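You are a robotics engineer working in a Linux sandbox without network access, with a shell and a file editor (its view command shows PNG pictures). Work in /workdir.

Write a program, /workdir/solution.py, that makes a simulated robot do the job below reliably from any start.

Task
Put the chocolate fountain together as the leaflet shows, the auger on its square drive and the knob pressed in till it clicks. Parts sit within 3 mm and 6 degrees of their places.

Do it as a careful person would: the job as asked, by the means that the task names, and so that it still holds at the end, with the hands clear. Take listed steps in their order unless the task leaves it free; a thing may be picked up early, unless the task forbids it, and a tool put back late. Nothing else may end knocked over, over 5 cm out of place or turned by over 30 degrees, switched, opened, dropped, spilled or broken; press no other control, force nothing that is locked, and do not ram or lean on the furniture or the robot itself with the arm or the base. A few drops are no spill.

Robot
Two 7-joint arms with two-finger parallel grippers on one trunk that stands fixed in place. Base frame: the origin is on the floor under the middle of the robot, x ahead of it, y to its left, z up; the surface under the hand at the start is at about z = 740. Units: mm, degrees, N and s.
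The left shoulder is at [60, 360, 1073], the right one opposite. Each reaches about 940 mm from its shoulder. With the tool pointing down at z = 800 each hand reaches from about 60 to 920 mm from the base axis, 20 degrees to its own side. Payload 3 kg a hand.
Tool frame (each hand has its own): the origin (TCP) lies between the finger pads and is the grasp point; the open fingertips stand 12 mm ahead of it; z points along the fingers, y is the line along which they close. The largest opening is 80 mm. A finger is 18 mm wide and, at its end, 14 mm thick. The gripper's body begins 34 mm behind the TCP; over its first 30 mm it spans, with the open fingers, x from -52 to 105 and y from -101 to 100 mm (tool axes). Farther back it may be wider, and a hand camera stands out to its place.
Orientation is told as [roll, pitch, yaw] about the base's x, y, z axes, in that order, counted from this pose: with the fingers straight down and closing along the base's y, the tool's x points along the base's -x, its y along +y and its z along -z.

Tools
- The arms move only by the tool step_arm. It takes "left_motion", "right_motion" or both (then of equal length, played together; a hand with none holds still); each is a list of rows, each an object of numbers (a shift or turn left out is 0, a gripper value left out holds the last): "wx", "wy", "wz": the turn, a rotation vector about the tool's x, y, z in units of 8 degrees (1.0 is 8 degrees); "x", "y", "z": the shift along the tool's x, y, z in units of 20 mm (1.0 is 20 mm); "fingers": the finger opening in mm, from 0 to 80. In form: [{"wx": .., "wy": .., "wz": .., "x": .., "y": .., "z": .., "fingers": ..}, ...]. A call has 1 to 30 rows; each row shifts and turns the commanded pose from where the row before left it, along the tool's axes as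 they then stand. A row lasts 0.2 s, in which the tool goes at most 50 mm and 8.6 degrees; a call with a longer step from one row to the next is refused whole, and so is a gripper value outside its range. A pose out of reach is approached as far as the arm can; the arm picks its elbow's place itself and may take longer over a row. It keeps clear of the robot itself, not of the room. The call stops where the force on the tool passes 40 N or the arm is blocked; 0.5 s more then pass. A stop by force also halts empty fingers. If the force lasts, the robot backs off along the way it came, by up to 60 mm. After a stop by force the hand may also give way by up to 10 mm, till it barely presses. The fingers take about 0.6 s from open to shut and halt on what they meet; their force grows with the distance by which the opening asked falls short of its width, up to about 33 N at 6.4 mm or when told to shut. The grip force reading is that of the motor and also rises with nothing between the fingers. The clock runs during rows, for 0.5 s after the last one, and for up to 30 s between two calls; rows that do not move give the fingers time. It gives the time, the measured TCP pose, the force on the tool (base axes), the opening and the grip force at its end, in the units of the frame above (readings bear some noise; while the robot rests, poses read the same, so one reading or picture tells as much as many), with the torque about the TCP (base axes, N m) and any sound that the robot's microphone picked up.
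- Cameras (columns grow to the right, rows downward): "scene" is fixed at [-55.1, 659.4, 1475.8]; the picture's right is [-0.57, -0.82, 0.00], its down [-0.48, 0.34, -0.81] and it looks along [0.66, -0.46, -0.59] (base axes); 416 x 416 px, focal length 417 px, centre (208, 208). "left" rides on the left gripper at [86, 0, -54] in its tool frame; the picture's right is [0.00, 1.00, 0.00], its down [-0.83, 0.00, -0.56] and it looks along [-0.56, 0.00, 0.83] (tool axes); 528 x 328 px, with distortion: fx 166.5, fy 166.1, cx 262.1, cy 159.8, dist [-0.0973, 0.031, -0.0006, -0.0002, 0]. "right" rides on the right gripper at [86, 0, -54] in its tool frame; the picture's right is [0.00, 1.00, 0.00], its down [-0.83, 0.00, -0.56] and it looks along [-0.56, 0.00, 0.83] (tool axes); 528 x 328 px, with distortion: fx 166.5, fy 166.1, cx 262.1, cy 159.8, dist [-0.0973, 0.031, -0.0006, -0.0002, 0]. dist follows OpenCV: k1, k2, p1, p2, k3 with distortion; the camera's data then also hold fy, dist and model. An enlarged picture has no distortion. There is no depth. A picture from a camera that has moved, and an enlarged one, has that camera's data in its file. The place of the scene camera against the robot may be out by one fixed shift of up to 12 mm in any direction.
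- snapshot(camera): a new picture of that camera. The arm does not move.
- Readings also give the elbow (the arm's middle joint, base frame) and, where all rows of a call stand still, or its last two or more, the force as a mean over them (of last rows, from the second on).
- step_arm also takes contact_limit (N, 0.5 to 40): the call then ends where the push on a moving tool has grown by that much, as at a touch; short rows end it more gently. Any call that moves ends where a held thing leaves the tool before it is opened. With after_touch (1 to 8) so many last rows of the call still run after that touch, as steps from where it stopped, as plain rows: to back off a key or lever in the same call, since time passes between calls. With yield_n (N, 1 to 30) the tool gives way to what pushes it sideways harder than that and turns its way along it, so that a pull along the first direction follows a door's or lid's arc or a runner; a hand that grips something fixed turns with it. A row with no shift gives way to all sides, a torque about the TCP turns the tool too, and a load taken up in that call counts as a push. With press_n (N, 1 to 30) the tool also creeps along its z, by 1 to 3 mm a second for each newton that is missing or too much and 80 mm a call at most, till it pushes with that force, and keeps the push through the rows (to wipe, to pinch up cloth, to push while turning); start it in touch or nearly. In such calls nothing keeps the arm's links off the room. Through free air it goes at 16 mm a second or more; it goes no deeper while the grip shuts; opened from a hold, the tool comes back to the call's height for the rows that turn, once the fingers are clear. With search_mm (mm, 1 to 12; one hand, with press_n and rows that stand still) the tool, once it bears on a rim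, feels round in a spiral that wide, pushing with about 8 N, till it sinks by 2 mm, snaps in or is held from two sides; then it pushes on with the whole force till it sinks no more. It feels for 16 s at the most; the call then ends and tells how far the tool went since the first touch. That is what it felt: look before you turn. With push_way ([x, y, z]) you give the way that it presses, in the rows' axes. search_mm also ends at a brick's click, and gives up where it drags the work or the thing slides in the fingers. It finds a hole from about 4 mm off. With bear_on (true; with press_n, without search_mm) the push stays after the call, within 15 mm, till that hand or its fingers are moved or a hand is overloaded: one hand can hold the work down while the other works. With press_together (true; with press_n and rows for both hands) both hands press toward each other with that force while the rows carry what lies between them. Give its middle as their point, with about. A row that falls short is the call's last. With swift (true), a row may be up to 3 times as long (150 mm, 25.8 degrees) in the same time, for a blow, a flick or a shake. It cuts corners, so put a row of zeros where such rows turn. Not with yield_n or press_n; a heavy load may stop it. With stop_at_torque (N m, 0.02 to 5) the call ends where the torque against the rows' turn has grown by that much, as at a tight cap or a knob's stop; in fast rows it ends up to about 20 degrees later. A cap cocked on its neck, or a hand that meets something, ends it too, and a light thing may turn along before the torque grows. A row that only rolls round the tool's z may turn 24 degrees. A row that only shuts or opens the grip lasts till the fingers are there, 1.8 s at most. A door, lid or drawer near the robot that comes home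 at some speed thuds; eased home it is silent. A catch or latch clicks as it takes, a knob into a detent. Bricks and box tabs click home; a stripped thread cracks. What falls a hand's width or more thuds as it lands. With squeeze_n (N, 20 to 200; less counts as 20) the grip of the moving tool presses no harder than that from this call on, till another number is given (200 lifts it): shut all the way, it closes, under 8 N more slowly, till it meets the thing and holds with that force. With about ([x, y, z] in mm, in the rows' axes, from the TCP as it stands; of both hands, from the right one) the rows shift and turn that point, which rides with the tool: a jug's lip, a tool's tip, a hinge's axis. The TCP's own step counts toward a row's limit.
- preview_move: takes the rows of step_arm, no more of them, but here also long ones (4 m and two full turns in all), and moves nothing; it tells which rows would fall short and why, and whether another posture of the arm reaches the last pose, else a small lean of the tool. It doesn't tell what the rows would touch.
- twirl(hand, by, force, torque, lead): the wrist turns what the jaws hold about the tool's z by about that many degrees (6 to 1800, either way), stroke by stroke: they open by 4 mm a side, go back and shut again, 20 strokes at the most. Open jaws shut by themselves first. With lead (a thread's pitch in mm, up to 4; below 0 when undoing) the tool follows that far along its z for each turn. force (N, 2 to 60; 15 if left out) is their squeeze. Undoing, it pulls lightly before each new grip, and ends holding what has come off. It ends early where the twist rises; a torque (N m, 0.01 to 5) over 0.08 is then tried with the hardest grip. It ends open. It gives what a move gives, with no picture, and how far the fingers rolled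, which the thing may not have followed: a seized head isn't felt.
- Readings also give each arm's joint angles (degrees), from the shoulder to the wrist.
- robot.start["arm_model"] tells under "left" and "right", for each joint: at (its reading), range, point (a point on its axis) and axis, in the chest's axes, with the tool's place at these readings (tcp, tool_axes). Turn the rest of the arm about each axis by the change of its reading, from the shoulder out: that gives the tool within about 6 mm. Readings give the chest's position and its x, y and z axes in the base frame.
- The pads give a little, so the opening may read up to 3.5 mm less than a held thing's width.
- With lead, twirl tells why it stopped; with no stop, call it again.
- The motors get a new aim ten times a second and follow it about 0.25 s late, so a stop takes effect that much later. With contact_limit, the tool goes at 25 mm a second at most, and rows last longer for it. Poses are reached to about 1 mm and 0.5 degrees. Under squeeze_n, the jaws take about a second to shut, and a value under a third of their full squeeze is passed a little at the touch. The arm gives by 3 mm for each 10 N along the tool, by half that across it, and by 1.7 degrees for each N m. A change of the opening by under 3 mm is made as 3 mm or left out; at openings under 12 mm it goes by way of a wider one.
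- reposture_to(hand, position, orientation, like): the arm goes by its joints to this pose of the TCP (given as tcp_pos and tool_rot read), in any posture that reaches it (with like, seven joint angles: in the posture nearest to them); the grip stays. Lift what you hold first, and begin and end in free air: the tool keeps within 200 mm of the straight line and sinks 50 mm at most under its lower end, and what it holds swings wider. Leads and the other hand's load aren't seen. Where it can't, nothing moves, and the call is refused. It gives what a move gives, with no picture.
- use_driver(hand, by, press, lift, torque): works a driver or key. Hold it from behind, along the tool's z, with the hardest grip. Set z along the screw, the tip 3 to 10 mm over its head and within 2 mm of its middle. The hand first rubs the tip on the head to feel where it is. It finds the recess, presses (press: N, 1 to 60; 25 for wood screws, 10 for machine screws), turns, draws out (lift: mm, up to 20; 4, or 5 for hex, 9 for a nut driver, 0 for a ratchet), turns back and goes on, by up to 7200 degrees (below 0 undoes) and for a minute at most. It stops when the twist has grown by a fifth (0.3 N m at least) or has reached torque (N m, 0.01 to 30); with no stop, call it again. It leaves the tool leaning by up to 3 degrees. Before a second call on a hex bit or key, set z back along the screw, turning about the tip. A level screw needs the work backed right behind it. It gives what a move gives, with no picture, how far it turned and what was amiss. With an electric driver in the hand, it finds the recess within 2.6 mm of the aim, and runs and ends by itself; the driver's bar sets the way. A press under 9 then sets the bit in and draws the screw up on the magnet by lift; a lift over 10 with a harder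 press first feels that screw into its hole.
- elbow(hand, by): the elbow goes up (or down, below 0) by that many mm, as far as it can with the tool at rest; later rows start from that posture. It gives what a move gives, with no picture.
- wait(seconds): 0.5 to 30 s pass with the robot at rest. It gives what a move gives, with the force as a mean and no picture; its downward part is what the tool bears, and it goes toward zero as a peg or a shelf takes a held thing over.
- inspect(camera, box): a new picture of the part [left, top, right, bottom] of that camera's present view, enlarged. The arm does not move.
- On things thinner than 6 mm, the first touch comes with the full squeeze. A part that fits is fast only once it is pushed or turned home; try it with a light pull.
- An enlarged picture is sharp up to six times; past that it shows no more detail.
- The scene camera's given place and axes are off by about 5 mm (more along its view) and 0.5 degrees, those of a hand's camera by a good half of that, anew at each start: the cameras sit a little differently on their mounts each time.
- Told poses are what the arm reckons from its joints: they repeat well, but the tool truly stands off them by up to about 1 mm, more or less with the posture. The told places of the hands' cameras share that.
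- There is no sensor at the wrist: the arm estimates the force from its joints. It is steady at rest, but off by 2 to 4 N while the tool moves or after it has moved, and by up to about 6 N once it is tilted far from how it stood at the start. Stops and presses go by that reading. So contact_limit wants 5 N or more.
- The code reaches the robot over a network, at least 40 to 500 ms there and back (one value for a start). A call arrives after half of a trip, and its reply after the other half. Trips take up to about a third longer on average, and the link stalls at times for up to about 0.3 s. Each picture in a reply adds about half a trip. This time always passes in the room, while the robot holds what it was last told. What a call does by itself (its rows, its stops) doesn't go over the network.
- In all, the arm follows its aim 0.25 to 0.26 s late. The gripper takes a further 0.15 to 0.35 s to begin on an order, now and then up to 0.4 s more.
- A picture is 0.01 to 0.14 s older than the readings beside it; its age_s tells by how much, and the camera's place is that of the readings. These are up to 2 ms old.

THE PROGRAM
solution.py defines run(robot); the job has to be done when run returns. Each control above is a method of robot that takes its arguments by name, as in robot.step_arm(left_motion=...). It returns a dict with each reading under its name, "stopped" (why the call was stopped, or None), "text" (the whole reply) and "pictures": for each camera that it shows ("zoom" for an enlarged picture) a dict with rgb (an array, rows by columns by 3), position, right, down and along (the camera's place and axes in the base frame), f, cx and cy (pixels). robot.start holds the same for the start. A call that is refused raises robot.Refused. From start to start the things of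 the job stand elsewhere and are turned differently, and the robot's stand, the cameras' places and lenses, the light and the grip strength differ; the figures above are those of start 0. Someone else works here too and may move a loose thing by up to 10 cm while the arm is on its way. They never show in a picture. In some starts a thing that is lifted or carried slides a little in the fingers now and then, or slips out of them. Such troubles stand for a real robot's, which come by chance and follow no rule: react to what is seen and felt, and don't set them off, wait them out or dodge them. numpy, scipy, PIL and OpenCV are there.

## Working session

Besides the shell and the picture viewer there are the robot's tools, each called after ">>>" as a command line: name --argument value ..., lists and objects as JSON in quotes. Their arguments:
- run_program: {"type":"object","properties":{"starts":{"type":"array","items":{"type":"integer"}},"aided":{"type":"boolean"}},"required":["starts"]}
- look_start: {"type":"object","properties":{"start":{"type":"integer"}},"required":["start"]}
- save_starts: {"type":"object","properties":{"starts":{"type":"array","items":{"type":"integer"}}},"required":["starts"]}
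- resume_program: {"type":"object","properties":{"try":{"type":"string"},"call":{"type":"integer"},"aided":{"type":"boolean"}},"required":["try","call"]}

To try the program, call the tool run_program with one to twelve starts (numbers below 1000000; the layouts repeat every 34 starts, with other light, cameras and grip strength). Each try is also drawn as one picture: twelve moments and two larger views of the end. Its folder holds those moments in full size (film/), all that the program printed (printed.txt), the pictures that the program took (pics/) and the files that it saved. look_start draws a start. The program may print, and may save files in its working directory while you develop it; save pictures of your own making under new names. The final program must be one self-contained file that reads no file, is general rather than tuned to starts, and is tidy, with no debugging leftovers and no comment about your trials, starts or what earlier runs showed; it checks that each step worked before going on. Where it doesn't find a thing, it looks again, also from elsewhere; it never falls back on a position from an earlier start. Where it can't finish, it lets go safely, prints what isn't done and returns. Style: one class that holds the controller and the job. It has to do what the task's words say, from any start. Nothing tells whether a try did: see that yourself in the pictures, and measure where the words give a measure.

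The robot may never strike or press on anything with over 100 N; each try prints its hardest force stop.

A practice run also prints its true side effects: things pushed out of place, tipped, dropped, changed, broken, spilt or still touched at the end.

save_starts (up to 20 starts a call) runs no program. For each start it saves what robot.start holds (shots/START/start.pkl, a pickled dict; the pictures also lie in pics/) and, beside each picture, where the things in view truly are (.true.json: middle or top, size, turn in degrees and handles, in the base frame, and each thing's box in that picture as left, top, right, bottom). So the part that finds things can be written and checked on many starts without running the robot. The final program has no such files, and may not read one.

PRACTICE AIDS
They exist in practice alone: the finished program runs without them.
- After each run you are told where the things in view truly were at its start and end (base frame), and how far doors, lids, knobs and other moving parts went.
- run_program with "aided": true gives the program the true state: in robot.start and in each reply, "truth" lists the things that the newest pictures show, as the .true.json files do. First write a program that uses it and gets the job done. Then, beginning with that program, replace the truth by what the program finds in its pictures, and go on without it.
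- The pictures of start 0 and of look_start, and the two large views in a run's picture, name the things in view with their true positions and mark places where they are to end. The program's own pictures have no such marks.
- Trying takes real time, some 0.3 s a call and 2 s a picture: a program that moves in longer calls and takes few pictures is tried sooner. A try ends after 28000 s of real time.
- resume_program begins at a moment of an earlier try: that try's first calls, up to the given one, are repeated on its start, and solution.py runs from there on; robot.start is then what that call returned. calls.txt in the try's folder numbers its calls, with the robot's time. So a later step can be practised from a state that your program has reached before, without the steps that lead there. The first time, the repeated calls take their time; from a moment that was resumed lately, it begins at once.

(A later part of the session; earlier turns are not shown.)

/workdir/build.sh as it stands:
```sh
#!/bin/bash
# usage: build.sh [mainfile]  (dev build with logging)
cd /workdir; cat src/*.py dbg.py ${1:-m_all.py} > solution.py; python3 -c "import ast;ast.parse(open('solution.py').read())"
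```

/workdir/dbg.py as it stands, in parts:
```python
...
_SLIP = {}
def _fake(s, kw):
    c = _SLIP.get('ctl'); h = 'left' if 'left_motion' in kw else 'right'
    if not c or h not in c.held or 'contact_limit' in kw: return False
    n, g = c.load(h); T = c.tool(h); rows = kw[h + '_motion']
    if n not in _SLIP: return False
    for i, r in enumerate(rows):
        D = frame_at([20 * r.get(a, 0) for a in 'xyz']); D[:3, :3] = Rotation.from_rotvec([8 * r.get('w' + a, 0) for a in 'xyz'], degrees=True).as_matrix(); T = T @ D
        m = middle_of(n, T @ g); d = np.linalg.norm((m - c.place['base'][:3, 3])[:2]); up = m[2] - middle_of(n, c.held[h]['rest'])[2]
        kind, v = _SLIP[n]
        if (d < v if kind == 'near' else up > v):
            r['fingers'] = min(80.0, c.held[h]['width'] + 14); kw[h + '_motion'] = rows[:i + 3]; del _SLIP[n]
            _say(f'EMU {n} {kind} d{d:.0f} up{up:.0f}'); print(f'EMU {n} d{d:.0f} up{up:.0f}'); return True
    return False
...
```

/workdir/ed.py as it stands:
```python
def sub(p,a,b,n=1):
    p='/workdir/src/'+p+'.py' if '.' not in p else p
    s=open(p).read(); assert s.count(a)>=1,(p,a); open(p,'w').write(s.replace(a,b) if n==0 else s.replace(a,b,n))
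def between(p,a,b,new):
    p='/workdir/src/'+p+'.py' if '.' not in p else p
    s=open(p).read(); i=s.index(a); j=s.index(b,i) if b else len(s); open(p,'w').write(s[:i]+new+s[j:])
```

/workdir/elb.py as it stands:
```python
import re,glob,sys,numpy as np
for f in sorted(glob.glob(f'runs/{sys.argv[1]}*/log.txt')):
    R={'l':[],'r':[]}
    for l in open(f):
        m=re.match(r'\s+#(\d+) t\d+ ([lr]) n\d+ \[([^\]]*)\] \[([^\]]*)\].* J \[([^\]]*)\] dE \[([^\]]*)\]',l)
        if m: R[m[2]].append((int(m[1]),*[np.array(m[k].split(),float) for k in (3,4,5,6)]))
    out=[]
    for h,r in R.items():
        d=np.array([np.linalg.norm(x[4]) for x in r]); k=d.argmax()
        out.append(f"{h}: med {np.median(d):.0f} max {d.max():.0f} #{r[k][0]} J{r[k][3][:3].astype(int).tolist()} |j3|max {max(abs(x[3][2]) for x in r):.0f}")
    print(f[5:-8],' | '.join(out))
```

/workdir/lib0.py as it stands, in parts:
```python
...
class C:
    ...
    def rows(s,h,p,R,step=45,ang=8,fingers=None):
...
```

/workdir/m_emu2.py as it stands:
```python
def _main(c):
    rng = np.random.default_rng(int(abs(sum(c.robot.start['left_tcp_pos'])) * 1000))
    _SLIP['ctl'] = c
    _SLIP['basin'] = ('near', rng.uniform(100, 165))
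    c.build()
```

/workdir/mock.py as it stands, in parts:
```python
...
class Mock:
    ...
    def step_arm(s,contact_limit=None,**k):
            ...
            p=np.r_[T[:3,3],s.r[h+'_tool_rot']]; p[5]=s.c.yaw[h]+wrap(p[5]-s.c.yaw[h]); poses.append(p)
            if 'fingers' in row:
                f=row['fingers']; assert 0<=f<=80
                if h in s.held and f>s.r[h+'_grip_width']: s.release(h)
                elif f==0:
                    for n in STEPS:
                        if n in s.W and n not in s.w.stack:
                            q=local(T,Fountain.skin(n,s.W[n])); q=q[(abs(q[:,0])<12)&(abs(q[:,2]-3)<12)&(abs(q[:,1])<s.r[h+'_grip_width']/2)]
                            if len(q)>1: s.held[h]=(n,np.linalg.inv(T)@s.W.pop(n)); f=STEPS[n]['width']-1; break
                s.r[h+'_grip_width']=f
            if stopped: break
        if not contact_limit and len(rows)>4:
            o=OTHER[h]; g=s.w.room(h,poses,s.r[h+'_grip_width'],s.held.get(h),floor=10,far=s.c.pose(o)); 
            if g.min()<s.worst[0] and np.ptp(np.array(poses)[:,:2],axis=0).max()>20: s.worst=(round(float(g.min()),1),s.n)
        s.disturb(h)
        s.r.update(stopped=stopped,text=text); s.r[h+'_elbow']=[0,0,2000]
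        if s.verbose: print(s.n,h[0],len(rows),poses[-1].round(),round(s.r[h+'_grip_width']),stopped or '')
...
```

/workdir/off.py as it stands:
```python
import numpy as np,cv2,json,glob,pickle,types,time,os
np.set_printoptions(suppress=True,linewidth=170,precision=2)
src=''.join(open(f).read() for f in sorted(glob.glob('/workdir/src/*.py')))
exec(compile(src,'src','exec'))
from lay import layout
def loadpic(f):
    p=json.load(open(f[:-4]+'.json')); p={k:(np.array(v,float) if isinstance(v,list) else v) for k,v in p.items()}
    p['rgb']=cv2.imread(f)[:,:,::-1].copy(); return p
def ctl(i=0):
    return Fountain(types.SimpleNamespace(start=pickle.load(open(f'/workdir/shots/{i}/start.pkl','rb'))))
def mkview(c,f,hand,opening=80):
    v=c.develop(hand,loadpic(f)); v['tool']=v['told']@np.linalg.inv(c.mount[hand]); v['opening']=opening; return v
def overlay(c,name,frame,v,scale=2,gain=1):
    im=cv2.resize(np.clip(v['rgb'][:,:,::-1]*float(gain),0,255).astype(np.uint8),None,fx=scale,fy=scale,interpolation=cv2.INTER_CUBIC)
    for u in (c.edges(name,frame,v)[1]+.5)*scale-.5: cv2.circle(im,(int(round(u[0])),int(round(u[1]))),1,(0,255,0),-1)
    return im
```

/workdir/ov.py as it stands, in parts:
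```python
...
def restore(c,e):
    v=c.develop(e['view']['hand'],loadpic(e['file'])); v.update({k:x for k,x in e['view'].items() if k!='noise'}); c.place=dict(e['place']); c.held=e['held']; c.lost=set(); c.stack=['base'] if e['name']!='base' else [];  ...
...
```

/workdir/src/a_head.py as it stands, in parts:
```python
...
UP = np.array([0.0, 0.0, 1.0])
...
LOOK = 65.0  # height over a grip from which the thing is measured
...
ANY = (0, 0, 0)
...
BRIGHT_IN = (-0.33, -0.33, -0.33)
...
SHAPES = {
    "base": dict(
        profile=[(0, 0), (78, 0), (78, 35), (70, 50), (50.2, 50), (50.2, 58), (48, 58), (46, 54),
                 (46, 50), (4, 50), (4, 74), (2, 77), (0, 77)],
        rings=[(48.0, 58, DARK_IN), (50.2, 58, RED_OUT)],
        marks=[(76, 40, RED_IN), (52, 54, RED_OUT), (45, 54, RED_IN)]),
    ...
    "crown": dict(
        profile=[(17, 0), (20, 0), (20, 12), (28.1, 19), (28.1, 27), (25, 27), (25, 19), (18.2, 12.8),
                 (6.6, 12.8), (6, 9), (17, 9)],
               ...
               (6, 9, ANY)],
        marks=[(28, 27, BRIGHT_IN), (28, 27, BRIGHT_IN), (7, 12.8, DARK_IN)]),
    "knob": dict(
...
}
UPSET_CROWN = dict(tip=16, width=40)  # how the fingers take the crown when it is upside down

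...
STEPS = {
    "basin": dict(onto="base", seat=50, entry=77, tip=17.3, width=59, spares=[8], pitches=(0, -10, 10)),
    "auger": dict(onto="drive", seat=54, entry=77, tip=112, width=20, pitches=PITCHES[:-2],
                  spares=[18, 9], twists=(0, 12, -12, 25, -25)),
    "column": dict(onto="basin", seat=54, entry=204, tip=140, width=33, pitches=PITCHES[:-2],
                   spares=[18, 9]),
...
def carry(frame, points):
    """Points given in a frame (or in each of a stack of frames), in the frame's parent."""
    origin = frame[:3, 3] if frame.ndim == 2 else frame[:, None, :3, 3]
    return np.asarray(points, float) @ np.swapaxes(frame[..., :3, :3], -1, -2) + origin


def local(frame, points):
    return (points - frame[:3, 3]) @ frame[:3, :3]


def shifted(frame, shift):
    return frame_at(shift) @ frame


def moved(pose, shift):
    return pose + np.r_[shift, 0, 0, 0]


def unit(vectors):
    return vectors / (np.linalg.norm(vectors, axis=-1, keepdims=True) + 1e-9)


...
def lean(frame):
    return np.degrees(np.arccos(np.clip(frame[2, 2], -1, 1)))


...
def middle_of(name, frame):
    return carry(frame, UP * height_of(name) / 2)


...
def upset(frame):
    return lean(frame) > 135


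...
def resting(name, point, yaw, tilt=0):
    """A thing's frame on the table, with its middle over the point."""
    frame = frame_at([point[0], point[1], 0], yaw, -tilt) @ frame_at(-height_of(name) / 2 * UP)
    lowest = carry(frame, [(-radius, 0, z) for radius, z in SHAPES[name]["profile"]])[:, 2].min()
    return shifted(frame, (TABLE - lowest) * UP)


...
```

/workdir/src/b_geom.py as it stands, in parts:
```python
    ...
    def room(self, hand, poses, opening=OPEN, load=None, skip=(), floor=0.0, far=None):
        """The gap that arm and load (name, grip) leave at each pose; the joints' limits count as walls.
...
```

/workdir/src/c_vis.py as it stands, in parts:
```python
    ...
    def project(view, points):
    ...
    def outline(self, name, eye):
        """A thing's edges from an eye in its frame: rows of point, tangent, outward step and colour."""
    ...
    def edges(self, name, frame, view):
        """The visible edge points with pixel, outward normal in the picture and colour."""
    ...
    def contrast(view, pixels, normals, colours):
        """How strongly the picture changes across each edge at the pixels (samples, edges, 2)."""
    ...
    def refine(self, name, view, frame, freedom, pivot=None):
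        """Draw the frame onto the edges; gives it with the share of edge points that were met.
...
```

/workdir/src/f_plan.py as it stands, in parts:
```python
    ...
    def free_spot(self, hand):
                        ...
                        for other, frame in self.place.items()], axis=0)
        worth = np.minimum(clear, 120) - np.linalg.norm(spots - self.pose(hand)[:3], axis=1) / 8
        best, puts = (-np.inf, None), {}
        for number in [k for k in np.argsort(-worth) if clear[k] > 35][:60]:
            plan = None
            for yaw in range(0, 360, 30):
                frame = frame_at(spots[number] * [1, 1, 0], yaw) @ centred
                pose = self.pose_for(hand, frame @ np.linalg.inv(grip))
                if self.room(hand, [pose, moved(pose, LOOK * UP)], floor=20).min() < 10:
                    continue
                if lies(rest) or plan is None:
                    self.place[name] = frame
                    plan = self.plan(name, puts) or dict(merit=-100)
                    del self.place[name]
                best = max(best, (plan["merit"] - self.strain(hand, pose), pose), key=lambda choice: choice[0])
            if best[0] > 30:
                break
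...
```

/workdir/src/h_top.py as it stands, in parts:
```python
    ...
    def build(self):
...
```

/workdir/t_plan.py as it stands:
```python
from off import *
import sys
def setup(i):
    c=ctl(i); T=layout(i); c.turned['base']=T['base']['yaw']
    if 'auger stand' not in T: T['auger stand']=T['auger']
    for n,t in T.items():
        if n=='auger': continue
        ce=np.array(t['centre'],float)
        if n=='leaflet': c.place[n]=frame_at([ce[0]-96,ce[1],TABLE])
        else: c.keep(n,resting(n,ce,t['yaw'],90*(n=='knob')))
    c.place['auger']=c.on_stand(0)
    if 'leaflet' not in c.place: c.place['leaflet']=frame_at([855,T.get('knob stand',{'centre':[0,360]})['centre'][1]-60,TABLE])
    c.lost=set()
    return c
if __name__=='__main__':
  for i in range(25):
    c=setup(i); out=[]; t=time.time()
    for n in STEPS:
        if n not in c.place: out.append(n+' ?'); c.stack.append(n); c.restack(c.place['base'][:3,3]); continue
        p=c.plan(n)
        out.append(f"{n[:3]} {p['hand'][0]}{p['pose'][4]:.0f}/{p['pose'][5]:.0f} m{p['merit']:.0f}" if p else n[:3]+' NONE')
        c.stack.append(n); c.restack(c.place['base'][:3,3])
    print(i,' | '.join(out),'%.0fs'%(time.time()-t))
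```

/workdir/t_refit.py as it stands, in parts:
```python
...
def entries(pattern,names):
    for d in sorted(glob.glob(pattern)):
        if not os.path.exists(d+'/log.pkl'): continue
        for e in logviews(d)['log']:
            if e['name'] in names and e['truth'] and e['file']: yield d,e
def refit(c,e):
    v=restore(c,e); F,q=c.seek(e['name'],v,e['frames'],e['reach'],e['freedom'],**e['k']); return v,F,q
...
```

```bash
cd /workdir && python3 - <<'E'
from ed import *
sub('mock.py',"s.held[h]=(n,np.linalg.inv(T)@s.W.pop(n)); f=STEPS[n]['width']-1; break","f=(40 if upset(s.W[n]) else STEPS[n]['width'])-1; s.held[h]=(n,np.linalg.inv(T)@s.W.pop(n)); break")
E
(OMP_NUM_THREADS=1 python3 mock.py v 0 200 | tail -32 | cut -c1-150 | head -24) ; OMP_NUM_THREADS=1 python3 mock.py "[(1,201),(5,205)]"
```

```text
118 r 3 [790.  -4. 769.   0. -33.  75.] 55 
119 r 6 [790.  -4. 801.   0. -33.  75.] 3 the held thing left the tool
120 r 3 [790.  -4. 801.   0. -33.  75.] 67 
121 r 4 [790.  -4. 846.   0. -33.  75.] 67 
122 r 3 [790.  -4. 846.   0. -33.  75.] 80 
Trouble: the crown slipped out of the fingers
123 r 8 [ 790.   -4. 1020.    0.  -33.   75.] 80 
124 r 15 [710. -40. 882.   0.  -0.  10.] 80 
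125 r 7 [809.   9. 837.   0. -39.  10.] 80 
126 r 3 [809.   9. 837.   0. -39.  10.] 74 
127 r 4 [809.   9. 802.  -0. -39.  10.] 74 
128 r 9 [809.   9. 772.  -0. -39.  10.] 74 
129 r 3 [809.   9. 772.  -0. -39.  10.] 55 
130 r 6 [809.   9. 812.  -0. -39.  10.] 55 
Trouble: no place to set the crown down
Trouble: the crown can't be put on as it is held
Trouble: the crown can't be put on as it is held
Trouble: no place to set the crown down
Trouble: no place to set the crown down
Trouble: no place to set the crown down
Trouble: no place to set the crown down
Trouble: no place to set the crown down
Trouble: no place to set the crown down
Trouble: no place to set the crown down
1/201 OK  calls 188 rows 1375 gap (15.0, 60) 38s ['moved column', 'slip crown 180'] the column isn't where it was; the crown slipped out of the fingers
5/205 OK  calls 188 rows 1346 gap (11.8, 125) 39s ['moved middle tier', 'slip crown 180'] the middle tier isn't where it was; the crown slipped out of the fingers
```

```bash
cd /workdir && python3 - <<'E'
from ed import *
sub('f_plan','if self.room(hand, [pose, moved(pose, LOOK * UP)], floor=20).min() < 10:','if self.room(hand, [moved(pose, height * UP) for height in (9, LOOK)], floor=20).min() < 10:')
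sub('dbg.py',"kw[h + '_motion'] = rows[:i + 3]; del _SLIP[n]","kw[h + '_motion'] = rows[:i + 3]; del _SLIP[n]\n            if _SLIP.get('again'): _SLIP[n] = _SLIP['again'].pop()")
sub('dbg.py',"    if n not in _SLIP: return False\n","    if n not in _SLIP or 'again' in _SLIP and lean(c.held[h]['rest']) > 20: return False\n")
open('m_emu3.py','w').write('''def _main(c):
    rng = np.random.default_rng(int(abs(sum(c.robot.start['left_tcp_pos'])) * 1000))
    _SLIP['ctl'] = c
    _SLIP['crown'] = ('up', rng.uniform(120, 200))
    _SLIP['again'] = [('up', rng.uniform(150, 230)) for _ in range(2)]
    c.build()
''')
E
OMP_NUM_THREADS=1 python3 mock.py "[(0,200),(9,209)]"; ./build.sh m_emu3.py
```

```text
0/200 OK  calls 184 rows 1311 gap (7.7, 125) 35s ['moved basin', 'slip crown 67'] the basin isn't where it was; the crown slipped out of the fingers
9/209 OK  calls 193 rows 1453 gap (20.2, 150) 35s ['moved crown', 'slip crown 180'] the crown isn't where it was; the crown slipped out of the fingers
```

>>> run_program --starts '[78,79,80,81,82,83]' --aided true

```text
start 78: the program ran to its end; ended at 554 s after 328 calls; force stops 0; side effects: none; picture: runs/027_start78/film.png
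truly, at the start (base frame, mm): fountain base middle [630.0, -70.0, 778.0], turned -176.0 degrees; fountain basin middle [501.0, 187.0, 757.0], turned -6.0 degrees; auger middle [769.0, 93.0, 837.0], turned -103.0 degrees; fountain column middle [773.0, -95.0, 824.0], turned -103.0 degrees; large fountain tier middle [593.0, -301.0, 756.0], turned -88.0 degrees; middle fountain tier middle [879.0, -334.0, 756.0], turned 12.0 degrees; small fountain tier middle [722.0, -460.0, 756.0], turned -150.0 degrees; fountain crown middle [797.0, 206.0, 753.0], turned 168.0 degrees; crown knob middle [704.0, 202.0, 751.0], turned 163.0 degrees; auger stand middle [769.0, 93.0, 761.0], turned -103.0 degrees; knob stand middle [765.0, 295.0, 750.0], turned -90.0 degrees; leaflet middle [954.0, 220.0, 873.0], turned -90.0 degrees
truly, at the end (base frame, mm): fountain base middle [630.0, -70.0, 778.0], turned -176.0 degrees; fountain basin middle [630.0, -71.0, 807.0], turned -22.0 degrees; fountain column middle [629.0, -71.0, 878.0], turned -87.0 degrees; large fountain tier middle [629.0, -71.0, 850.0], turned -65.0 degrees; middle fountain tier middle [630.0, -71.0, 888.0], turned 57.0 degrees; small fountain tier middle [629.0, -71.0, 924.0], turned -105.0 degrees; fountain crown middle [629.0, -70.0, 966.0], turned 151.0 degrees; crown knob middle [629.0, -70.0, 977.0], turned 56.0 degrees
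EMU crown d325 up215
Trouble: the crown slipped out of the fingers
EMU crown d320 up186
Trouble: the crown slipped out of the fingers
EMU crown d334 up216
Trouble: the crown slipped out of the fingers
The fountain is put together.
clock 554 calls 328 cpu 81 stack 9 click True

start 79: the program ran to its end; ended at 735 s after 519 calls; force stops 0; side effects: none; picture: runs/027_start79/film.png
truly, at the start (base frame, mm): fountain base middle [513.0, 119.0, 778.0], turned -11.0 degrees; fountain basin middle [470.0, 372.0, 757.0], turned 26.0 degrees; auger middle [793.0, 232.0, 837.0], turned -81.0 degrees; fountain column middle [670.0, 247.0, 824.0], turned 129.0 degrees; large fountain tier middle [723.0, 51.0, 756.0], turned -158.0 degrees; middle fountain tier middle [880.0, -139.0, 756.0], turned 163.0 degrees; small fountain tier middle [566.0, -140.0, 756.0], turned -126.0 degrees; fountain crown middle [725.0, 334.0, 753.0], turned 13.0 degrees; crown knob middle [713.0, 544.0, 751.0], turned -39.0 degrees; knob stand middle [679.0, 489.0, 750.0], turned -70.0 degrees
truly, at the end (base frame, mm): fountain base middle [422.0, 155.0, 778.0], turned -10.0 degrees; fountain basin middle [422.0, 154.0, 807.0], turned -4.0 degrees; fountain column middle [422.0, 154.0, 878.0], turned 115.0 degrees; large fountain tier middle [422.0, 154.0, 850.0], turned -158.0 degrees; middle fountain tier middle [422.0, 154.0, 888.0], turned -109.0 degrees; small fountain tier middle [423.0, 154.0, 924.0], turned -111.0 degrees; fountain crown middle [422.0, 154.0, 966.0], turned 96.0 degrees; crown knob middle [422.0, 154.0, 977.0], turned -61.0 degrees
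MOVED base call 32
MOVED base call 34
Trouble: the right camera's views of the base disagree
Trouble: the middle tier slipped out of the fingers
EMU crown d351 up186
Trouble: the crown slipped out of the fingers
EMU crown d341 up215
Trouble: the crown slipped out of the fingers
Trouble: the crown isn't where it was
Trouble: the crown isn't where it was
Trouble: the crown isn't where it was
Trouble: the crown isn't where it was
The fountain is put together.
clock 735 calls 519 cpu 172 stack 9 click True

start 80: the program ran to its end; ended at 359 s after 245 calls; force stops 0; side effects: none; picture: runs/027_start80/film.png
truly, at the start (base frame, mm): fountain base middle [546.0, 214.0, 778.0], turned -170.0 degrees; fountain basin middle [480.0, 459.0, 757.0], turned 18.0 degrees; auger middle [702.0, 264.0, 837.0], turned -76.0 degrees; fountain column middle [932.0, 123.0, 824.0], turned -21.0 degrees; large fountain tier middle [613.0, 4.0, 756.0], turned 100.0 degrees; middle fountain tier middle [792.0, 31.0, 756.0], turned -119.0 degrees; small fountain tier middle [582.0, -211.0, 756.0], turned -165.0 degrees; fountain crown middle [774.0, 164.0, 753.0], turned -171.0 degrees; crown knob middle [802.0, 230.0, 751.0], turned -179.0 degrees; auger stand middle [702.0, 264.0, 761.0], turned -76.0 degrees
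truly, at the end (base frame, mm): 
Trouble: the large tier slipped out of the fingers
EMU crown d235 up157
Trouble: the crown slipped out of the fingers
Trouble: no room to take the crown
Trouble: no room to take the crown
Trouble: no room to take the crown
Trouble: no room to take the crown
Trouble: no room to take the crown
Trouble: no room to take the crown
Trouble: no room to take the crown
Trouble: no room to take the crown
Trouble: no room to take the crown
Not done: crown, knob not in place.
clock 359 calls 245 cpu 64 stack 7 click False

start 81: the program ran to its end; ended at 630 s after 367 calls; force stops 0; side effects: none; picture: runs/027_start81/film.png
truly, at the start (base frame, mm): fountain base middle [581.0, -47.0, 778.0], turned 180.0 degrees; fountain basin middle [643.0, 255.0, 757.0], turned -156.0 degrees; auger middle [772.0, 51.0, 837.0], turned -56.0 degrees; fountain column middle [858.0, -73.0, 824.0], turned -58.0 degrees; large fountain tier middle [693.0, -231.0, 756.0], turned 70.0 degrees; middle fountain tier middle [894.0, -441.0, 756.0], turned -44.0 degrees; small fountain tier middle [601.0, -444.0, 756.0], turned 153.0 degrees; fountain crown middle [793.0, 437.0, 753.0], turned 110.0 degrees; crown knob middle [671.0, 81.0, 751.0], turned -53.0 degrees; knob stand middle [815.0, 295.0, 750.0], turned -90.0 degrees; auger stand middle [772.0, 51.0, 761.0], turned -56.0 degrees; leaflet middle [996.0, 220.0, 873.0], turned -91.0 degrees
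truly, at the end (base frame, mm): fountain base middle [581.0, -47.0, 778.0], turned 180.0 degrees; fountain basin middle [581.0, -48.0, 807.0], turned 174.0 degrees; fountain column middle [581.0, -48.0, 878.0], turned 2.0 degrees; large fountain tier middle [581.0, -48.0, 850.0], turned 85.0 degrees; middle fountain tier middle [581.0, -48.0, 888.0], turned 60.0 degrees; small fountain tier middle [581.0, -48.0, 924.0], turned -162.0 degrees; fountain crown middle [581.0, -48.0, 966.0], turned 59.0 degrees; crown knob middle [581.0, -48.0, 977.0], turned -90.0 degrees
EMU crown d530 up186
Trouble: the crown slipped out of the fingers
Trouble: the crown isn't where it was
EMU crown d540 up157
Trouble: the crown slipped out of the fingers
EMU crown d516 up186
Trouble: the crown slipped out of the fingers
The fountain is put together.
clock 630 calls 367 cpu 79 stack 9 click True

start 82: the program ran to its end; ended at 631 s after 318 calls; force stops 0; side effects: none; picture: runs/027_start82/film.png
truly, at the start (base frame, mm): fountain base middle [612.0, -2.0, 778.0], turned -92.0 degrees; fountain basin middle [622.0, 206.0, 757.0], turned 87.0 degrees; auger middle [783.0, 138.0, 837.0], turned -101.0 degrees; fountain column middle [755.0, -128.0, 824.0], turned -137.0 degrees; large fountain tier middle [529.0, -185.0, 756.0], turned -81.0 degrees; middle fountain tier middle [894.0, -247.0, 756.0], turned 97.0 degrees; small fountain tier middle [571.0, -335.0, 756.0], turned 166.0 degrees; fountain crown middle [760.0, -35.0, 753.0], turned 41.0 degrees; crown knob middle [785.0, 439.0, 751.0], turned 3.0 degrees; knob stand middle [769.0, 386.0, 750.0], turned -54.0 degrees; auger stand middle [783.0, 138.0, 761.0], turned -101.0 degrees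; leaflet middle [954.0, 270.0, 873.0], turned -90.0 degrees
truly, at the end (base frame, mm): fountain base middle [612.0, -2.0, 778.0], turned -92.0 degrees; fountain basin middle [611.0, -2.0, 807.0], turned 73.0 degrees; auger middle [612.0, -2.0, 869.0], turned -92.0 degrees; fountain column middle [611.0, -2.0, 878.0], turned -120.0 degrees; large fountain tier middle [611.0, -2.0, 850.0], turned -55.0 degrees; middle fountain tier middle [611.0, -2.0, 888.0], turned 67.0 degrees; small fountain tier middle [611.0, -2.0, 924.0], turned -165.0 degrees; fountain crown middle [611.0, -1.0, 966.0], turned 92.0 degrees; crown knob middle [611.0, -1.0, 977.0], turned 86.0 degrees
EMU crown d124 up154
Trouble: the crown slipped out of the fingers
EMU crown d124 up177
Trouble: the crown slipped out of the fingers
EMU crown d232 up216
Trouble: the crown slipped out of the fingers
The fountain is put together.
clock 631 calls 318 cpu 63 stack 9 click True

start 83: the program ran to its end; ended at 543 s after 314 calls; force stops 0; side effects: none; picture: runs/027_start83/film.png
truly, at the start (base frame, mm): fountain base middle [591.0, -51.0, 778.0], turned -170.0 degrees; fountain basin middle [594.0, 157.0, 757.0], turned -95.0 degrees; auger middle [769.0, 141.0, 837.0], turned -111.0 degrees; fountain column middle [892.0, -157.0, 824.0], turned 30.0 degrees; large fountain tier middle [609.0, -244.0, 756.0], turned -74.0 degrees; middle fountain tier middle [800.0, -370.0, 756.0], turned -50.0 degrees; small fountain tier middle [595.0, -452.0, 756.0], turned -32.0 degrees; fountain crown middle [778.0, -65.0, 753.0], turned -73.0 degrees; crown knob middle [689.0, 294.0, 751.0], turned 64.0 degrees; knob stand middle [765.0, 295.0, 750.0], turned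 -90.0 degrees; auger stand middle [769.0, 141.0, 761.0], turned -111.0 degrees; leaflet middle [951.0, 235.0, 873.0], turned -89.0 degrees
truly, at the end (base frame, mm): fountain base middle [591.0, -51.0, 778.0], turned -170.0 degrees; fountain basin middle [591.0, -50.0, 807.0], turned -110.0 degrees; auger middle [590.0, -51.0, 869.0], turned -172.0 degrees; fountain column middle [591.0, -50.0, 878.0], turned 75.0 degrees; large fountain tier middle [591.0, -51.0, 850.0], turned -16.0 degrees; middle fountain tier middle [591.0, -50.0, 888.0], turned -25.0 degrees; small fountain tier middle [591.0, -50.0, 924.0], turned 13.0 degrees; fountain crown middle [590.0, -50.0, 966.0], turned -27.0 degrees; crown knob middle [590.0, -50.0, 977.0], turned 90.0 degrees
EMU crown d144 up162
Trouble: the crown slipped out of the fingers
Trouble: the crown isn't where it was
The fountain is put together.
clock 542 calls 314 cpu 60 stack 9 click True
```

```bash
cd /workdir && python3 elb.py 027; grep -c ELBOW runs/027*/log.txt | tr '\n' ' '; grep -c REPOST runs/027*/log.txt | tr '\n' ' '; echo; grep -l leant runs/027*/log.txt; for k in 79 80 81 83; do echo == $k; awk '/crown slipped/{f=1} f' runs/027_start$k/log.txt | grep -E "seek crown|^!!|PLAN" | awk '{if ($1=="!!"||$1=="PLAN"|| substr($5,2)+0>0.5 || last) print; last=0}' | sed -E 's/ d \[[^]]*\] truth/ truth/' | cut -c1-135 | head -24; done
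```

```text
027_start78 l: med 12 max 124 #327 J[6, -52, -24] |j3|max 34 | r: med 29 max 96 #65 J[23, 51, 35] |j3|max 45
027_start79 l: med 24 max 109 #477 J[3, -50, -21] |j3|max 50 | r: med 41 max 114 #479 J[-12, 58, 41] |j3|max 61
027_start80 l: med 19 max 92 #244 J[-1, -49, -18] |j3|max 54 | r: med 36 max 66 #49 J[-7, -48, -13] |j3|max 31
027_start81 l: med 27 max 115 #114 J[4, -51, -22] |j3|max 38 | r: med 29 max 95 #46 J[-4, 34, 36] |j3|max 56
027_start82 l: med 30 max 191 #113 J[19, -56, -34] |j3|max 34 | r: med 17 max 95 #38 J[2, 41, 35] |j3|max 35
027_start83 l: med 43 max 85 #60 J[8, 39, 34] |j3|max 46 | r: med 16 max 130 #276 J[7, -52, -25] |j3|max 40
runs/027_start78/log.txt:8 runs/027_start79/log.txt:14 runs/027_start80/log.txt:8 runs/027_start81/log.txt:14 runs/027_start82/log.txt:8 runs/027_start83/log.txt:15 runs/027_start78/log.txt:0 runs/027_start79/log.txt:0 runs/027_start80/log.txt:0 runs/027_start81/log.txt:0 runs/027_start82/log.txt:0 runs/027_start83/log.txt:0 
== 79
!! put the crown slipped out of the fingers
  #269 seek crown l q0.88 [713.6 331.6 740. ] lean 0.2 yaw -0.0 truth d[ 0.6 -0.4  0.5] yaw 30.0 tilt 0 0.8s
  #271 seek crown l q0.89 [713.4 331.3 740.9] lean 0.2 yaw -0.0 truth d[ 0.4 -0.7  1.4] yaw 30.0 tilt 0 0.2s
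PLAN crown left [713.4 331.3 766.    0.    0.  -15. ] merit 49 gap 31 56
  #274 seek crown l q0.94 [713.4 331.3 740.9] lean 0.2 yaw -0.0 truth d[ 0.5 -0.7  1.4] yaw 30.0 tilt 0 0.2s
  #278 seek crown l q0.86 [712.8 331.5 779.9] lean 0.3 yaw -0.0 truth d[-0.1 -0.5  0.4] yaw 30.0 tilt 0 0.4s
!! put the crown slipped out of the fingers
  #288 seek crown l q0.80 [803.3 246.6 754.9] lean 62.6 yaw -171.3 truth d[ 18.1 -75.6   8.1] yaw 138.0 tilt 180 0.8s
  #289 seek crown l q0.54 [751.9 230.7 763.3] lean 73.7 yaw -171.2 truth d[-32.3 -91.4  14.1] yaw 138.0 tilt 180 0.8s
  #291 seek crown l q0.60 [794.9 323.9 770.7] lean 178.7 yaw -160.5 truth d[-1.9  0.   4.2] yaw 138.0 tilt 180 0.8s
  #298 seek crown l q0.81 [793.6 240.7 775.1] lean 62.6 yaw -171.4 truth d[  8.5 -81.5  28.3] yaw 138.0 tilt 180 0.9s
!! fit the crown isn't where it was
  #306 seek crown l q0.74 [804.  238.  758.5] lean 71.9 yaw -171.2 truth d[ 19.7 -84.    9.7] yaw 138.0 tilt 180 0.8s
  #307 seek crown l q0.73 [804.7 229.4 760.5] lean 71.9 yaw -171.2 truth d[ 20.4 -92.7  11.7] yaw 138.0 tilt 180 0.8s
  #309 seek crown l q0.62 [795.9 322.6 770.9] lean 178.0 yaw -125.2 truth d[-0.9 -1.   4.4] yaw 138.0 tilt 180 0.7s
  #316 seek crown l q0.64 [842.6 191.8 783.4] lean 68.8 yaw 180.0 truth d[  58.2 -132.2   35.3] yaw 138.0 tilt 180 0.8s
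  #328 seek crown l q0.68 [820.5 204.1 840.2] lean 68.8 yaw 179.9 truth d[  36.1 -120.    92. ] yaw 138.0 tilt 180 0.9s
!! fit the crown isn't where it was
  #341 seek crown l q0.63 [795.7 322.8 769.4] lean 177.6 yaw -119.2 truth d[-1.  -0.7  2.9] yaw 138.0 tilt 180 0.5s
  #348 seek crown l q0.66 [844.2 198.8 780.5] lean 70.2 yaw 179.8 truth d[  60.  -125.2   32.1] yaw 138.0 tilt 180 0.8s
  #354 seek crown l q0.68 [834.2 201.2 808.4] lean 70.2 yaw 179.8 truth d[  49.9 -122.9   60. ] yaw 138.0 tilt 180 0.8s
  #359 seek crown l q0.67 [823.9 197.8 837.1] lean 70.3 yaw -179.7 truth d[  39.7 -126.1   88.7] yaw 138.0 tilt 180 0.8s
  #360 seek crown l q0.68 [880.6 485.  838.6] lean 66.3 yaw -38.5 truth d[ 73.9 168.7  91. ] yaw 138.0 tilt 180 0.7s
!! fit the crown isn't where it was
== 80
!! put the crown slipped out of the fingers
  #230 seek crown l q0.65 [870.8 137.7 768.9] lean 176.6 yaw -163.9 truth d[ 0.5 -2.1  1.5] yaw -37.0 tilt 180 0.8s
  #233 seek crown l q0.52 [863.9 136.  781.9] lean 170.7 yaw 179.6 truth d[-4.9 -4.  14.6] yaw -37.0 tilt 180 0.8s
  #238 seek crown l q0.53 [508.9 170.1 828. ] lean 44.9 yaw -3.9 truth d[-356.    37.3   83.6] yaw -37.0 tilt 180 1.2s
!! fit no room to take the crown
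!! fit no room to take the crown
!! fit no room to take the crown
!! fit no room to take the crown
!! fit no room to take the crown
!! fit no room to take the crown
!! fit no room to take the crown
!! fit no room to take the crown
!! fit no room to take the crown
== 81
!! put the crown slipped out of the fingers
  #228 seek crown l q0.65 [896.  400.8 758.4] lean 61.5 yaw 179.2 truth d[ 50.9 -57.4  11.8] yaw 105.0 tilt 180 0.9s
  #229 seek crown l q0.65 [894.6 286.  757.2] lean 61.5 yaw 179.0 truth d[  49.4 -172.2   10.6] yaw 105.0 tilt 180 0.8s
  #230 seek crown l q0.72 [893.3 218.8 757.8] lean 61.5 yaw 179.0 truth d[  48.2 -239.4   11.2] yaw 105.0 tilt 180 0.6s
  #231 seek crown l q0.63 [855.2 458.1 771.1] lean 179.0 yaw -168.7 truth d[-1.6  0.1  4.6] yaw 105.0 tilt 180 0.7s
  #235 seek crown l q0.66 [887.1 405.5 774.8] lean 61.3 yaw 178.4 truth d[ 42.  -52.9  28.3] yaw 105.0 tilt 180 0.8s
  #236 seek crown l q0.54 [848.2 457.4 782.3] lean 170.0 yaw 169.8 truth d[-6.5 -1.1 16.1] yaw 105.0 tilt 180 0.7s
  #241 seek crown l q0.58 [797.5 320.8 806.6] lean 68.1 yaw 179.9 truth d[ -46.9 -137.2   58.6] yaw 105.0 tilt 180 0.9s
  #252 seek crown l q0.68 [856.9 458.8 769. ] lean 179.2 yaw 127.6 truth d[-0.   0.7  2.5] yaw 105.0 tilt 180 0.2s
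PLAN crown left [854.  461.7 770.8  -0.   45.  135. ] merit 10 gap 29 40
  #256 seek crown l q0.72 [857.1 459.1 768.9] lean 176.9 yaw 52.8 truth d[-0.4  0.5  2.5] yaw 105.0 tilt 180 0.1s
!! fit the crown isn't where it was
  #273 seek crown l q0.85 [636.2 488.1 739.9] lean 0.0 yaw -0.0 truth d[0.2 0.1 0.4] yaw 122.0 tilt 0 0.1s
  #276 seek crown l q0.80 [636.8 488.3 739.9] lean 0.0 yaw 0.0 truth d[0.8 0.3 0.4] yaw 122.0 tilt 0 0.1s
PLAN crown left [638.3 488.7 767.9   0.   15.   15. ] merit 48 gap 35 56
  #279 seek crown l q0.86 [636.8 488.6 739.8] lean 0.0 yaw -0.0 truth d[0.8 0.6 0.3] yaw 122.0 tilt 0 0.1s
  #283 seek crown l q0.80 [636.7 489.  780.2] lean 0.1 yaw -0.0 truth d[ 0.7 -0.   0.7] yaw 122.0 tilt 0 0.3s
!! put the crown slipped out of the fingers
  #290 seek crown l q0.84 [614.8 466.7 739.1] lean 0.4 yaw -0.0 truth d[ 0.8 -0.4 -0.4] yaw 118.0 tilt 0 0.6s
  #292 seek crown l q0.85 [614.8 467.  740. ] lean 0.2 yaw -0.0 truth d[ 0.7 -0.1  0.5] yaw 118.0 tilt 0 0.1s
PLAN crown left [616.2 467.3 767.9   0.   15.   15. ] merit 48 gap 35 56
  #295 seek crown l q0.85 [614.5 467.  740.3] lean 0.1 yaw -0.0 truth d[ 0.5 -0.   0.8] yaw 118.0 tilt 0 0.1s
  #299 seek crown l q0.80 [614.4 467.  780.2] lean 0.2 yaw -0.0 truth d[ 0.3 -0.  -0.3] yaw 119.0 tilt 0 0.3s
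!! put the crown slipped out of the fingers
== 83
!! put the crown slipped out of the fingers
  #226 seek crown r q0.62 [758.9  93.2 762.7] lean 66.6 yaw -110.9 truth d[-41.6 205.8  15.1] yaw 155.0 tilt 180 1.2s
  #228 seek crown r q0.71 [ 804.7 -100.   770.5] lean 178.4 yaw 134.5 truth d[-0.1  0.7  4. ] yaw 155.0 tilt 180 1.0s
  #230 seek crown r q0.71 [ 805.6 -100.7  769. ] lean 179.1 yaw -142.6 truth d[0.8 0.5 2.5] yaw 155.0 tilt 180 0.2s
PLAN crown right [ 804.7 -104.6  770.8    0.    45.  -105. ] merit 11 gap 30 40
  #233 seek crown r q0.61 [ 805.8 -100.6  769. ] lean 179.2 yaw -143.4 truth d[0.9 0.5 2.5] yaw 155.0 tilt 180 0.1s
!! fit the crown isn't where it was
  #252 seek crown r q0.75 [ 744.  -329.5  759.2] lean 67.0 yaw -41.5 truth d[ 0.7 -0.2  0.4] yaw 63.0 tilt 67 0.9s
  #254 seek crown r q0.83 [ 743.6 -329.4  760.6] lean 67.0 yaw -41.4 truth d[ 0.3 -0.2  1.9] yaw 63.0 tilt 67 0.7s
PLAN crown right [ 724.  -312.2  770.9    0.    55.   138.6] merit 29 gap 17 56
  #257 seek crown r q0.84 [ 743.5 -329.2  760.2] lean 67.0 yaw -41.3 truth d[0.2 0.  1.4] yaw 63.0 tilt 67 0.5s
  #261 seek crown r q0.79 [ 743.3 -328.2  799.6] lean 66.9 yaw -41.3 truth d[-0.1  0.9  0.9] yaw 63.0 tilt 67 0.3s
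  #267 seek crown r q0.75 [591.9 -48.6 984.3] lean 0.5 yaw -149.9 truth d[0.8 1.3 0.8] yaw -27.0 tilt 0 0.8s
  #275 seek crown r q0.88 [589.7 -49.9 953.6] lean 0.3 yaw -149.8 truth d[-0.3  0.2  1.1] yaw -27.0 tilt 0 0.3s
PLAN knob left [ 681.1  277.   756.8    0.    45.  -115.5] merit 26 gap 12 22
  #289 seek crown l q0.85 [589.9 -49.8 953.3] lean 0.0 yaw -149.8 truth d[-0.1  0.2  0.8] yaw -27.0 tilt 0 0.4s
```

```bash
cd /workdir && python3 ov.py runs/027_start83 2 1.0 230 233 254 226 && cp /tmp/m.png /tmp/m1.png && python3 ov.py runs/027_start79 3 0.67 288 306 360 && python3 -c "
import cv2,numpy as np
a=cv2.imread('/tmp/m1.png');b=cv2.imread('/tmp/m.png');b=cv2.resize(b,(a.shape[1],b.shape[0]));cv2.imwrite('/tmp/m.png',np.vstack([a,b]))"
```

```text
(no output)
```

View /tmp/m.png

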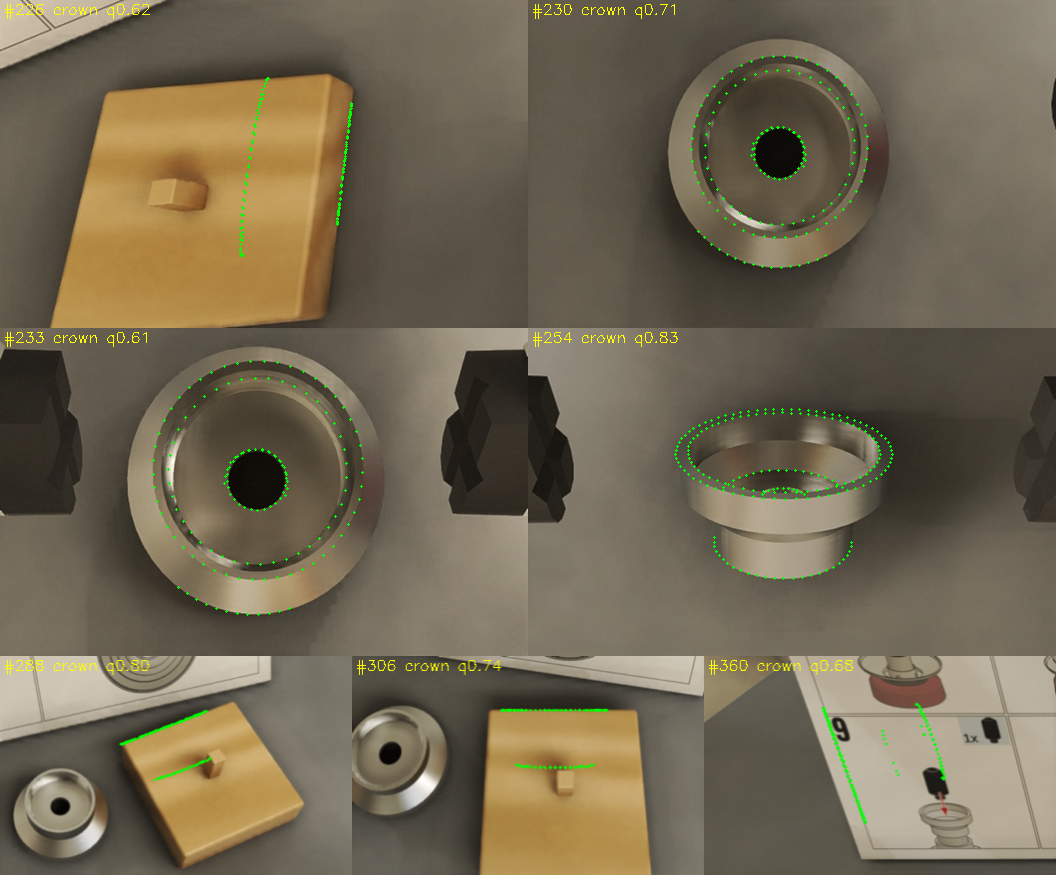

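```bash
cd /workdir && cat > t_cr3.py <<'E'
from t_refit import *
c=ctl(0)
E=[(d,e) for d,e in entries('runs/027*',['crown']) if e['truth']['tilt']==180 and upset(e['F']) and np.linalg.norm(middle_of('crown',e['F'])-e['truth']['centre'])<6]
print(len(E))
V=[]
for d,e in E:
    v=restore(c,e); F=resting('crown',middle_of('crown',e['F']),0,180)
    SHAPES['crown']['rings']=[(28.1,19,ANY)]
    ray=unit(middle_of('crown',e['F'])-v['frame'][:3,3]); F=shifted(F,ray*[1,1,0]*(753.5-middle_of('crown',e['F'])[2])/ray[2])
    F,q=c.refine('crown',v,F,[2,2,.01,.01,.01,.01]); V.append((v,F,dict(c.place))); print(e['n'],round(q,2),middle_of('crown',F)-e['truth']['centre'],end='; ')
print()
def score(r,z):
    s=0
    for v,F,_ in V:
        t=np.linspace(0,2*np.pi,48,endpoint=False); o=np.stack([np.cos(t),np.sin(t),0*t],1); P=carry(F,r*o+z*UP); px=c.project(v,P); n=unit((c.project(v,carry(F,r*(o+.01*np.cross(UP,o))+z*UP))-px)[:,::-1]*[1,-1])
        k=c.contrast(v,px[None],n,np.zeros((48,3)))[0]; s+=(k/(k+3*v['noise'])).mean()
    return s/len(V)
R=np.arange(4,30,.2);Z=np.arange(-2,28,.5)
S=np.array([[score(r,z) for z in Z] for r in R],np.float32)
pk=np.argwhere((S==cv2.dilate(S,np.ones((7,5),np.uint8)))&(S>.25))
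for i,j in sorted(pk,key=lambda p:-S[tuple(p)])[:12]: print(round(R[i],1),Z[j],round(float(S[i,j]),2))
E
OMP_NUM_THREADS=1 python3 t_cr3.py
```

```text
13
291 0.93 [-0.07 -0.44  0.5 ]; 309 0.94 [-0.22  0.    0.5 ]; 341 0.93 [-0.66 -0.13  0.5 ]; 373 0.65 [-1.51 -0.5   0.5 ]; 394 0.63 [-0.49  0.86  0.5 ]; 397 0.53 [-0.29  0.62  0.5 ]; 230 0.86 [ 0.81 -1.98 -0.5 ]; 231 0.94 [0.37 0.4  0.5 ]; 252 0.67 [-0.33  0.83  0.5 ]; 256 0.54 [-0.54  0.96  0.5 ]; 228 0.93 [ 1.66 -0.03  0.5 ]; 230 0.67 [0.81 0.13 0.5 ]; 233 0.53 [0.98 0.21 0.5 ]; 
5.8 10.0 0.9
28.2 18.5 0.76
20.4 0.5 0.74
18.8 0.5 0.62
19.0 2.5 0.6
17.2 9.5 0.59
18.4 -2.0 0.56
19.2 14.5 0.54
20.8 9.0 0.54
21.0 5.5 0.49
17.0 2.5 0.45
25.8 27.5 0.33
```

```bash
cd /workdir && python3 - <<'E'
from ed import *
between('a_head','        profile=[(17, 0), (20, 0), (20, 12)','        marks=[(28, 27, BRIGHT_IN)','''        profile=[(17.2, 2.5), (18.8, 0), (20.4, 0), (20.4, 11), (28.1, 18.5), (28.1, 27), (25, 27), (25, 19),
                 (18.2, 12.8), (6.6, 12.8), (5.8, 9.8), (17.2, 9.8)],
        rings=[(28.1, 27, ANY), (25, 27, ANY), (6.6, 12.8, ANY), (18.2, 12.8, ANY), (28.1, 18.5, ANY),
               (20.4, 0.3, ANY), (5.8, 9.8, ANY)],
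        walls=[(28.1, 18.5, 27, ANY), (20.4, 0, 11, ANY)],
''')
sub('a_head','dict(tip=16, width=40)','dict(tip=16, width=41)')
E
cat > t_cr4.py <<'E'
from t_refit import *
c=ctl(0); R={}
def even(name,F,v):
    _,px,n,col=c.edges(name,F,v)
    if len(px)<12: return 0
    met=c.contrast(v,px+np.array([-1.5,0,1.5])[:,None,None]*n,n,col).max(0)>v['noise']
    n=n[met]; return np.linalg.eigvalsh(n.T@n)[0]/len(px)
for d,e in entries('runs/027*',['crown']):
    if e['q']<.5: continue
    ok=np.linalg.norm(middle_of('crown',e['F'])-e['truth']['centre'])<6 and abs(lean(e['F'])-e['truth']['tilt'])<15
    if ok and e['truth']['tilt']==0 and e['n']%3: continue
    v,F,q=refit(c,e); err=np.linalg.norm(middle_of('crown',F)-e['truth']['centre'])
    R.setdefault((bool(ok),int(round(lean(e['F'])/60)),bool(e['held'])),[]).append((q,err,even('crown',F,v),len(c.edges('crown',F,v)[0])/len(c.outline('crown',local(F,v['frame'][:3,3])))))
for k in sorted(R): x=np.array(R[k]); print(k,len(x),'min',x.min(0),'med',np.median(x,0),'max',x.max(0))
print(np.array(sorted(R[False,1,False],reverse=True))[:8])
E
OMP_NUM_THREADS=1 python3 t_cr4.py
```

```text
(False, 1, False) 24 min [ 0.25 27.63  0.    0.13] med [  0.39 145.41   0.08   0.45] max [  0.67 422.04   0.35   0.59]
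(False, 3, False) 3 min [0.47 9.41 0.44 0.34] med [ 0.53 13.66  0.45  0.57] max [ 0.55 19.02  0.46  0.58]
(True, 0, False) 23 min [0.77 0.45 0.37 0.7 ] med [0.85 1.25 0.45 0.71] max [0.89 5.52 0.49 0.74]
(True, 0, True) 11 min [0.59 0.51 0.27 0.36] med [0.73 0.95 0.31 0.51] max [0.83 2.18 0.43 0.71]
(True, 1, False) 6 min [0.55 0.39 0.25 0.59] med [0.64 1.51 0.29 0.65] max [0.73 2.32 0.33 0.73]
(True, 1, True) 2 min [0.69 1.05 0.21 0.51] med [0.74 1.51 0.23 0.55] max [0.79 1.96 0.26 0.59]
(True, 3, False) 13 min [0.78 0.86 0.43 0.34] med [0.82 1.25 0.46 0.47] max [0.9  2.6  0.5  0.58]
[[  0.67  80.61   0.     0.51]
 [  0.64  90.79   0.01   0.52]
 [  0.63  79.94   0.04   0.43]
 [  0.62 209.44   0.04   0.59]
 [  0.57 422.04   0.26   0.16]
 [  0.53 102.82   0.05   0.37]
 [  0.52 364.12   0.06   0.14]
 [  0.48 158.42   0.07   0.59]]
```

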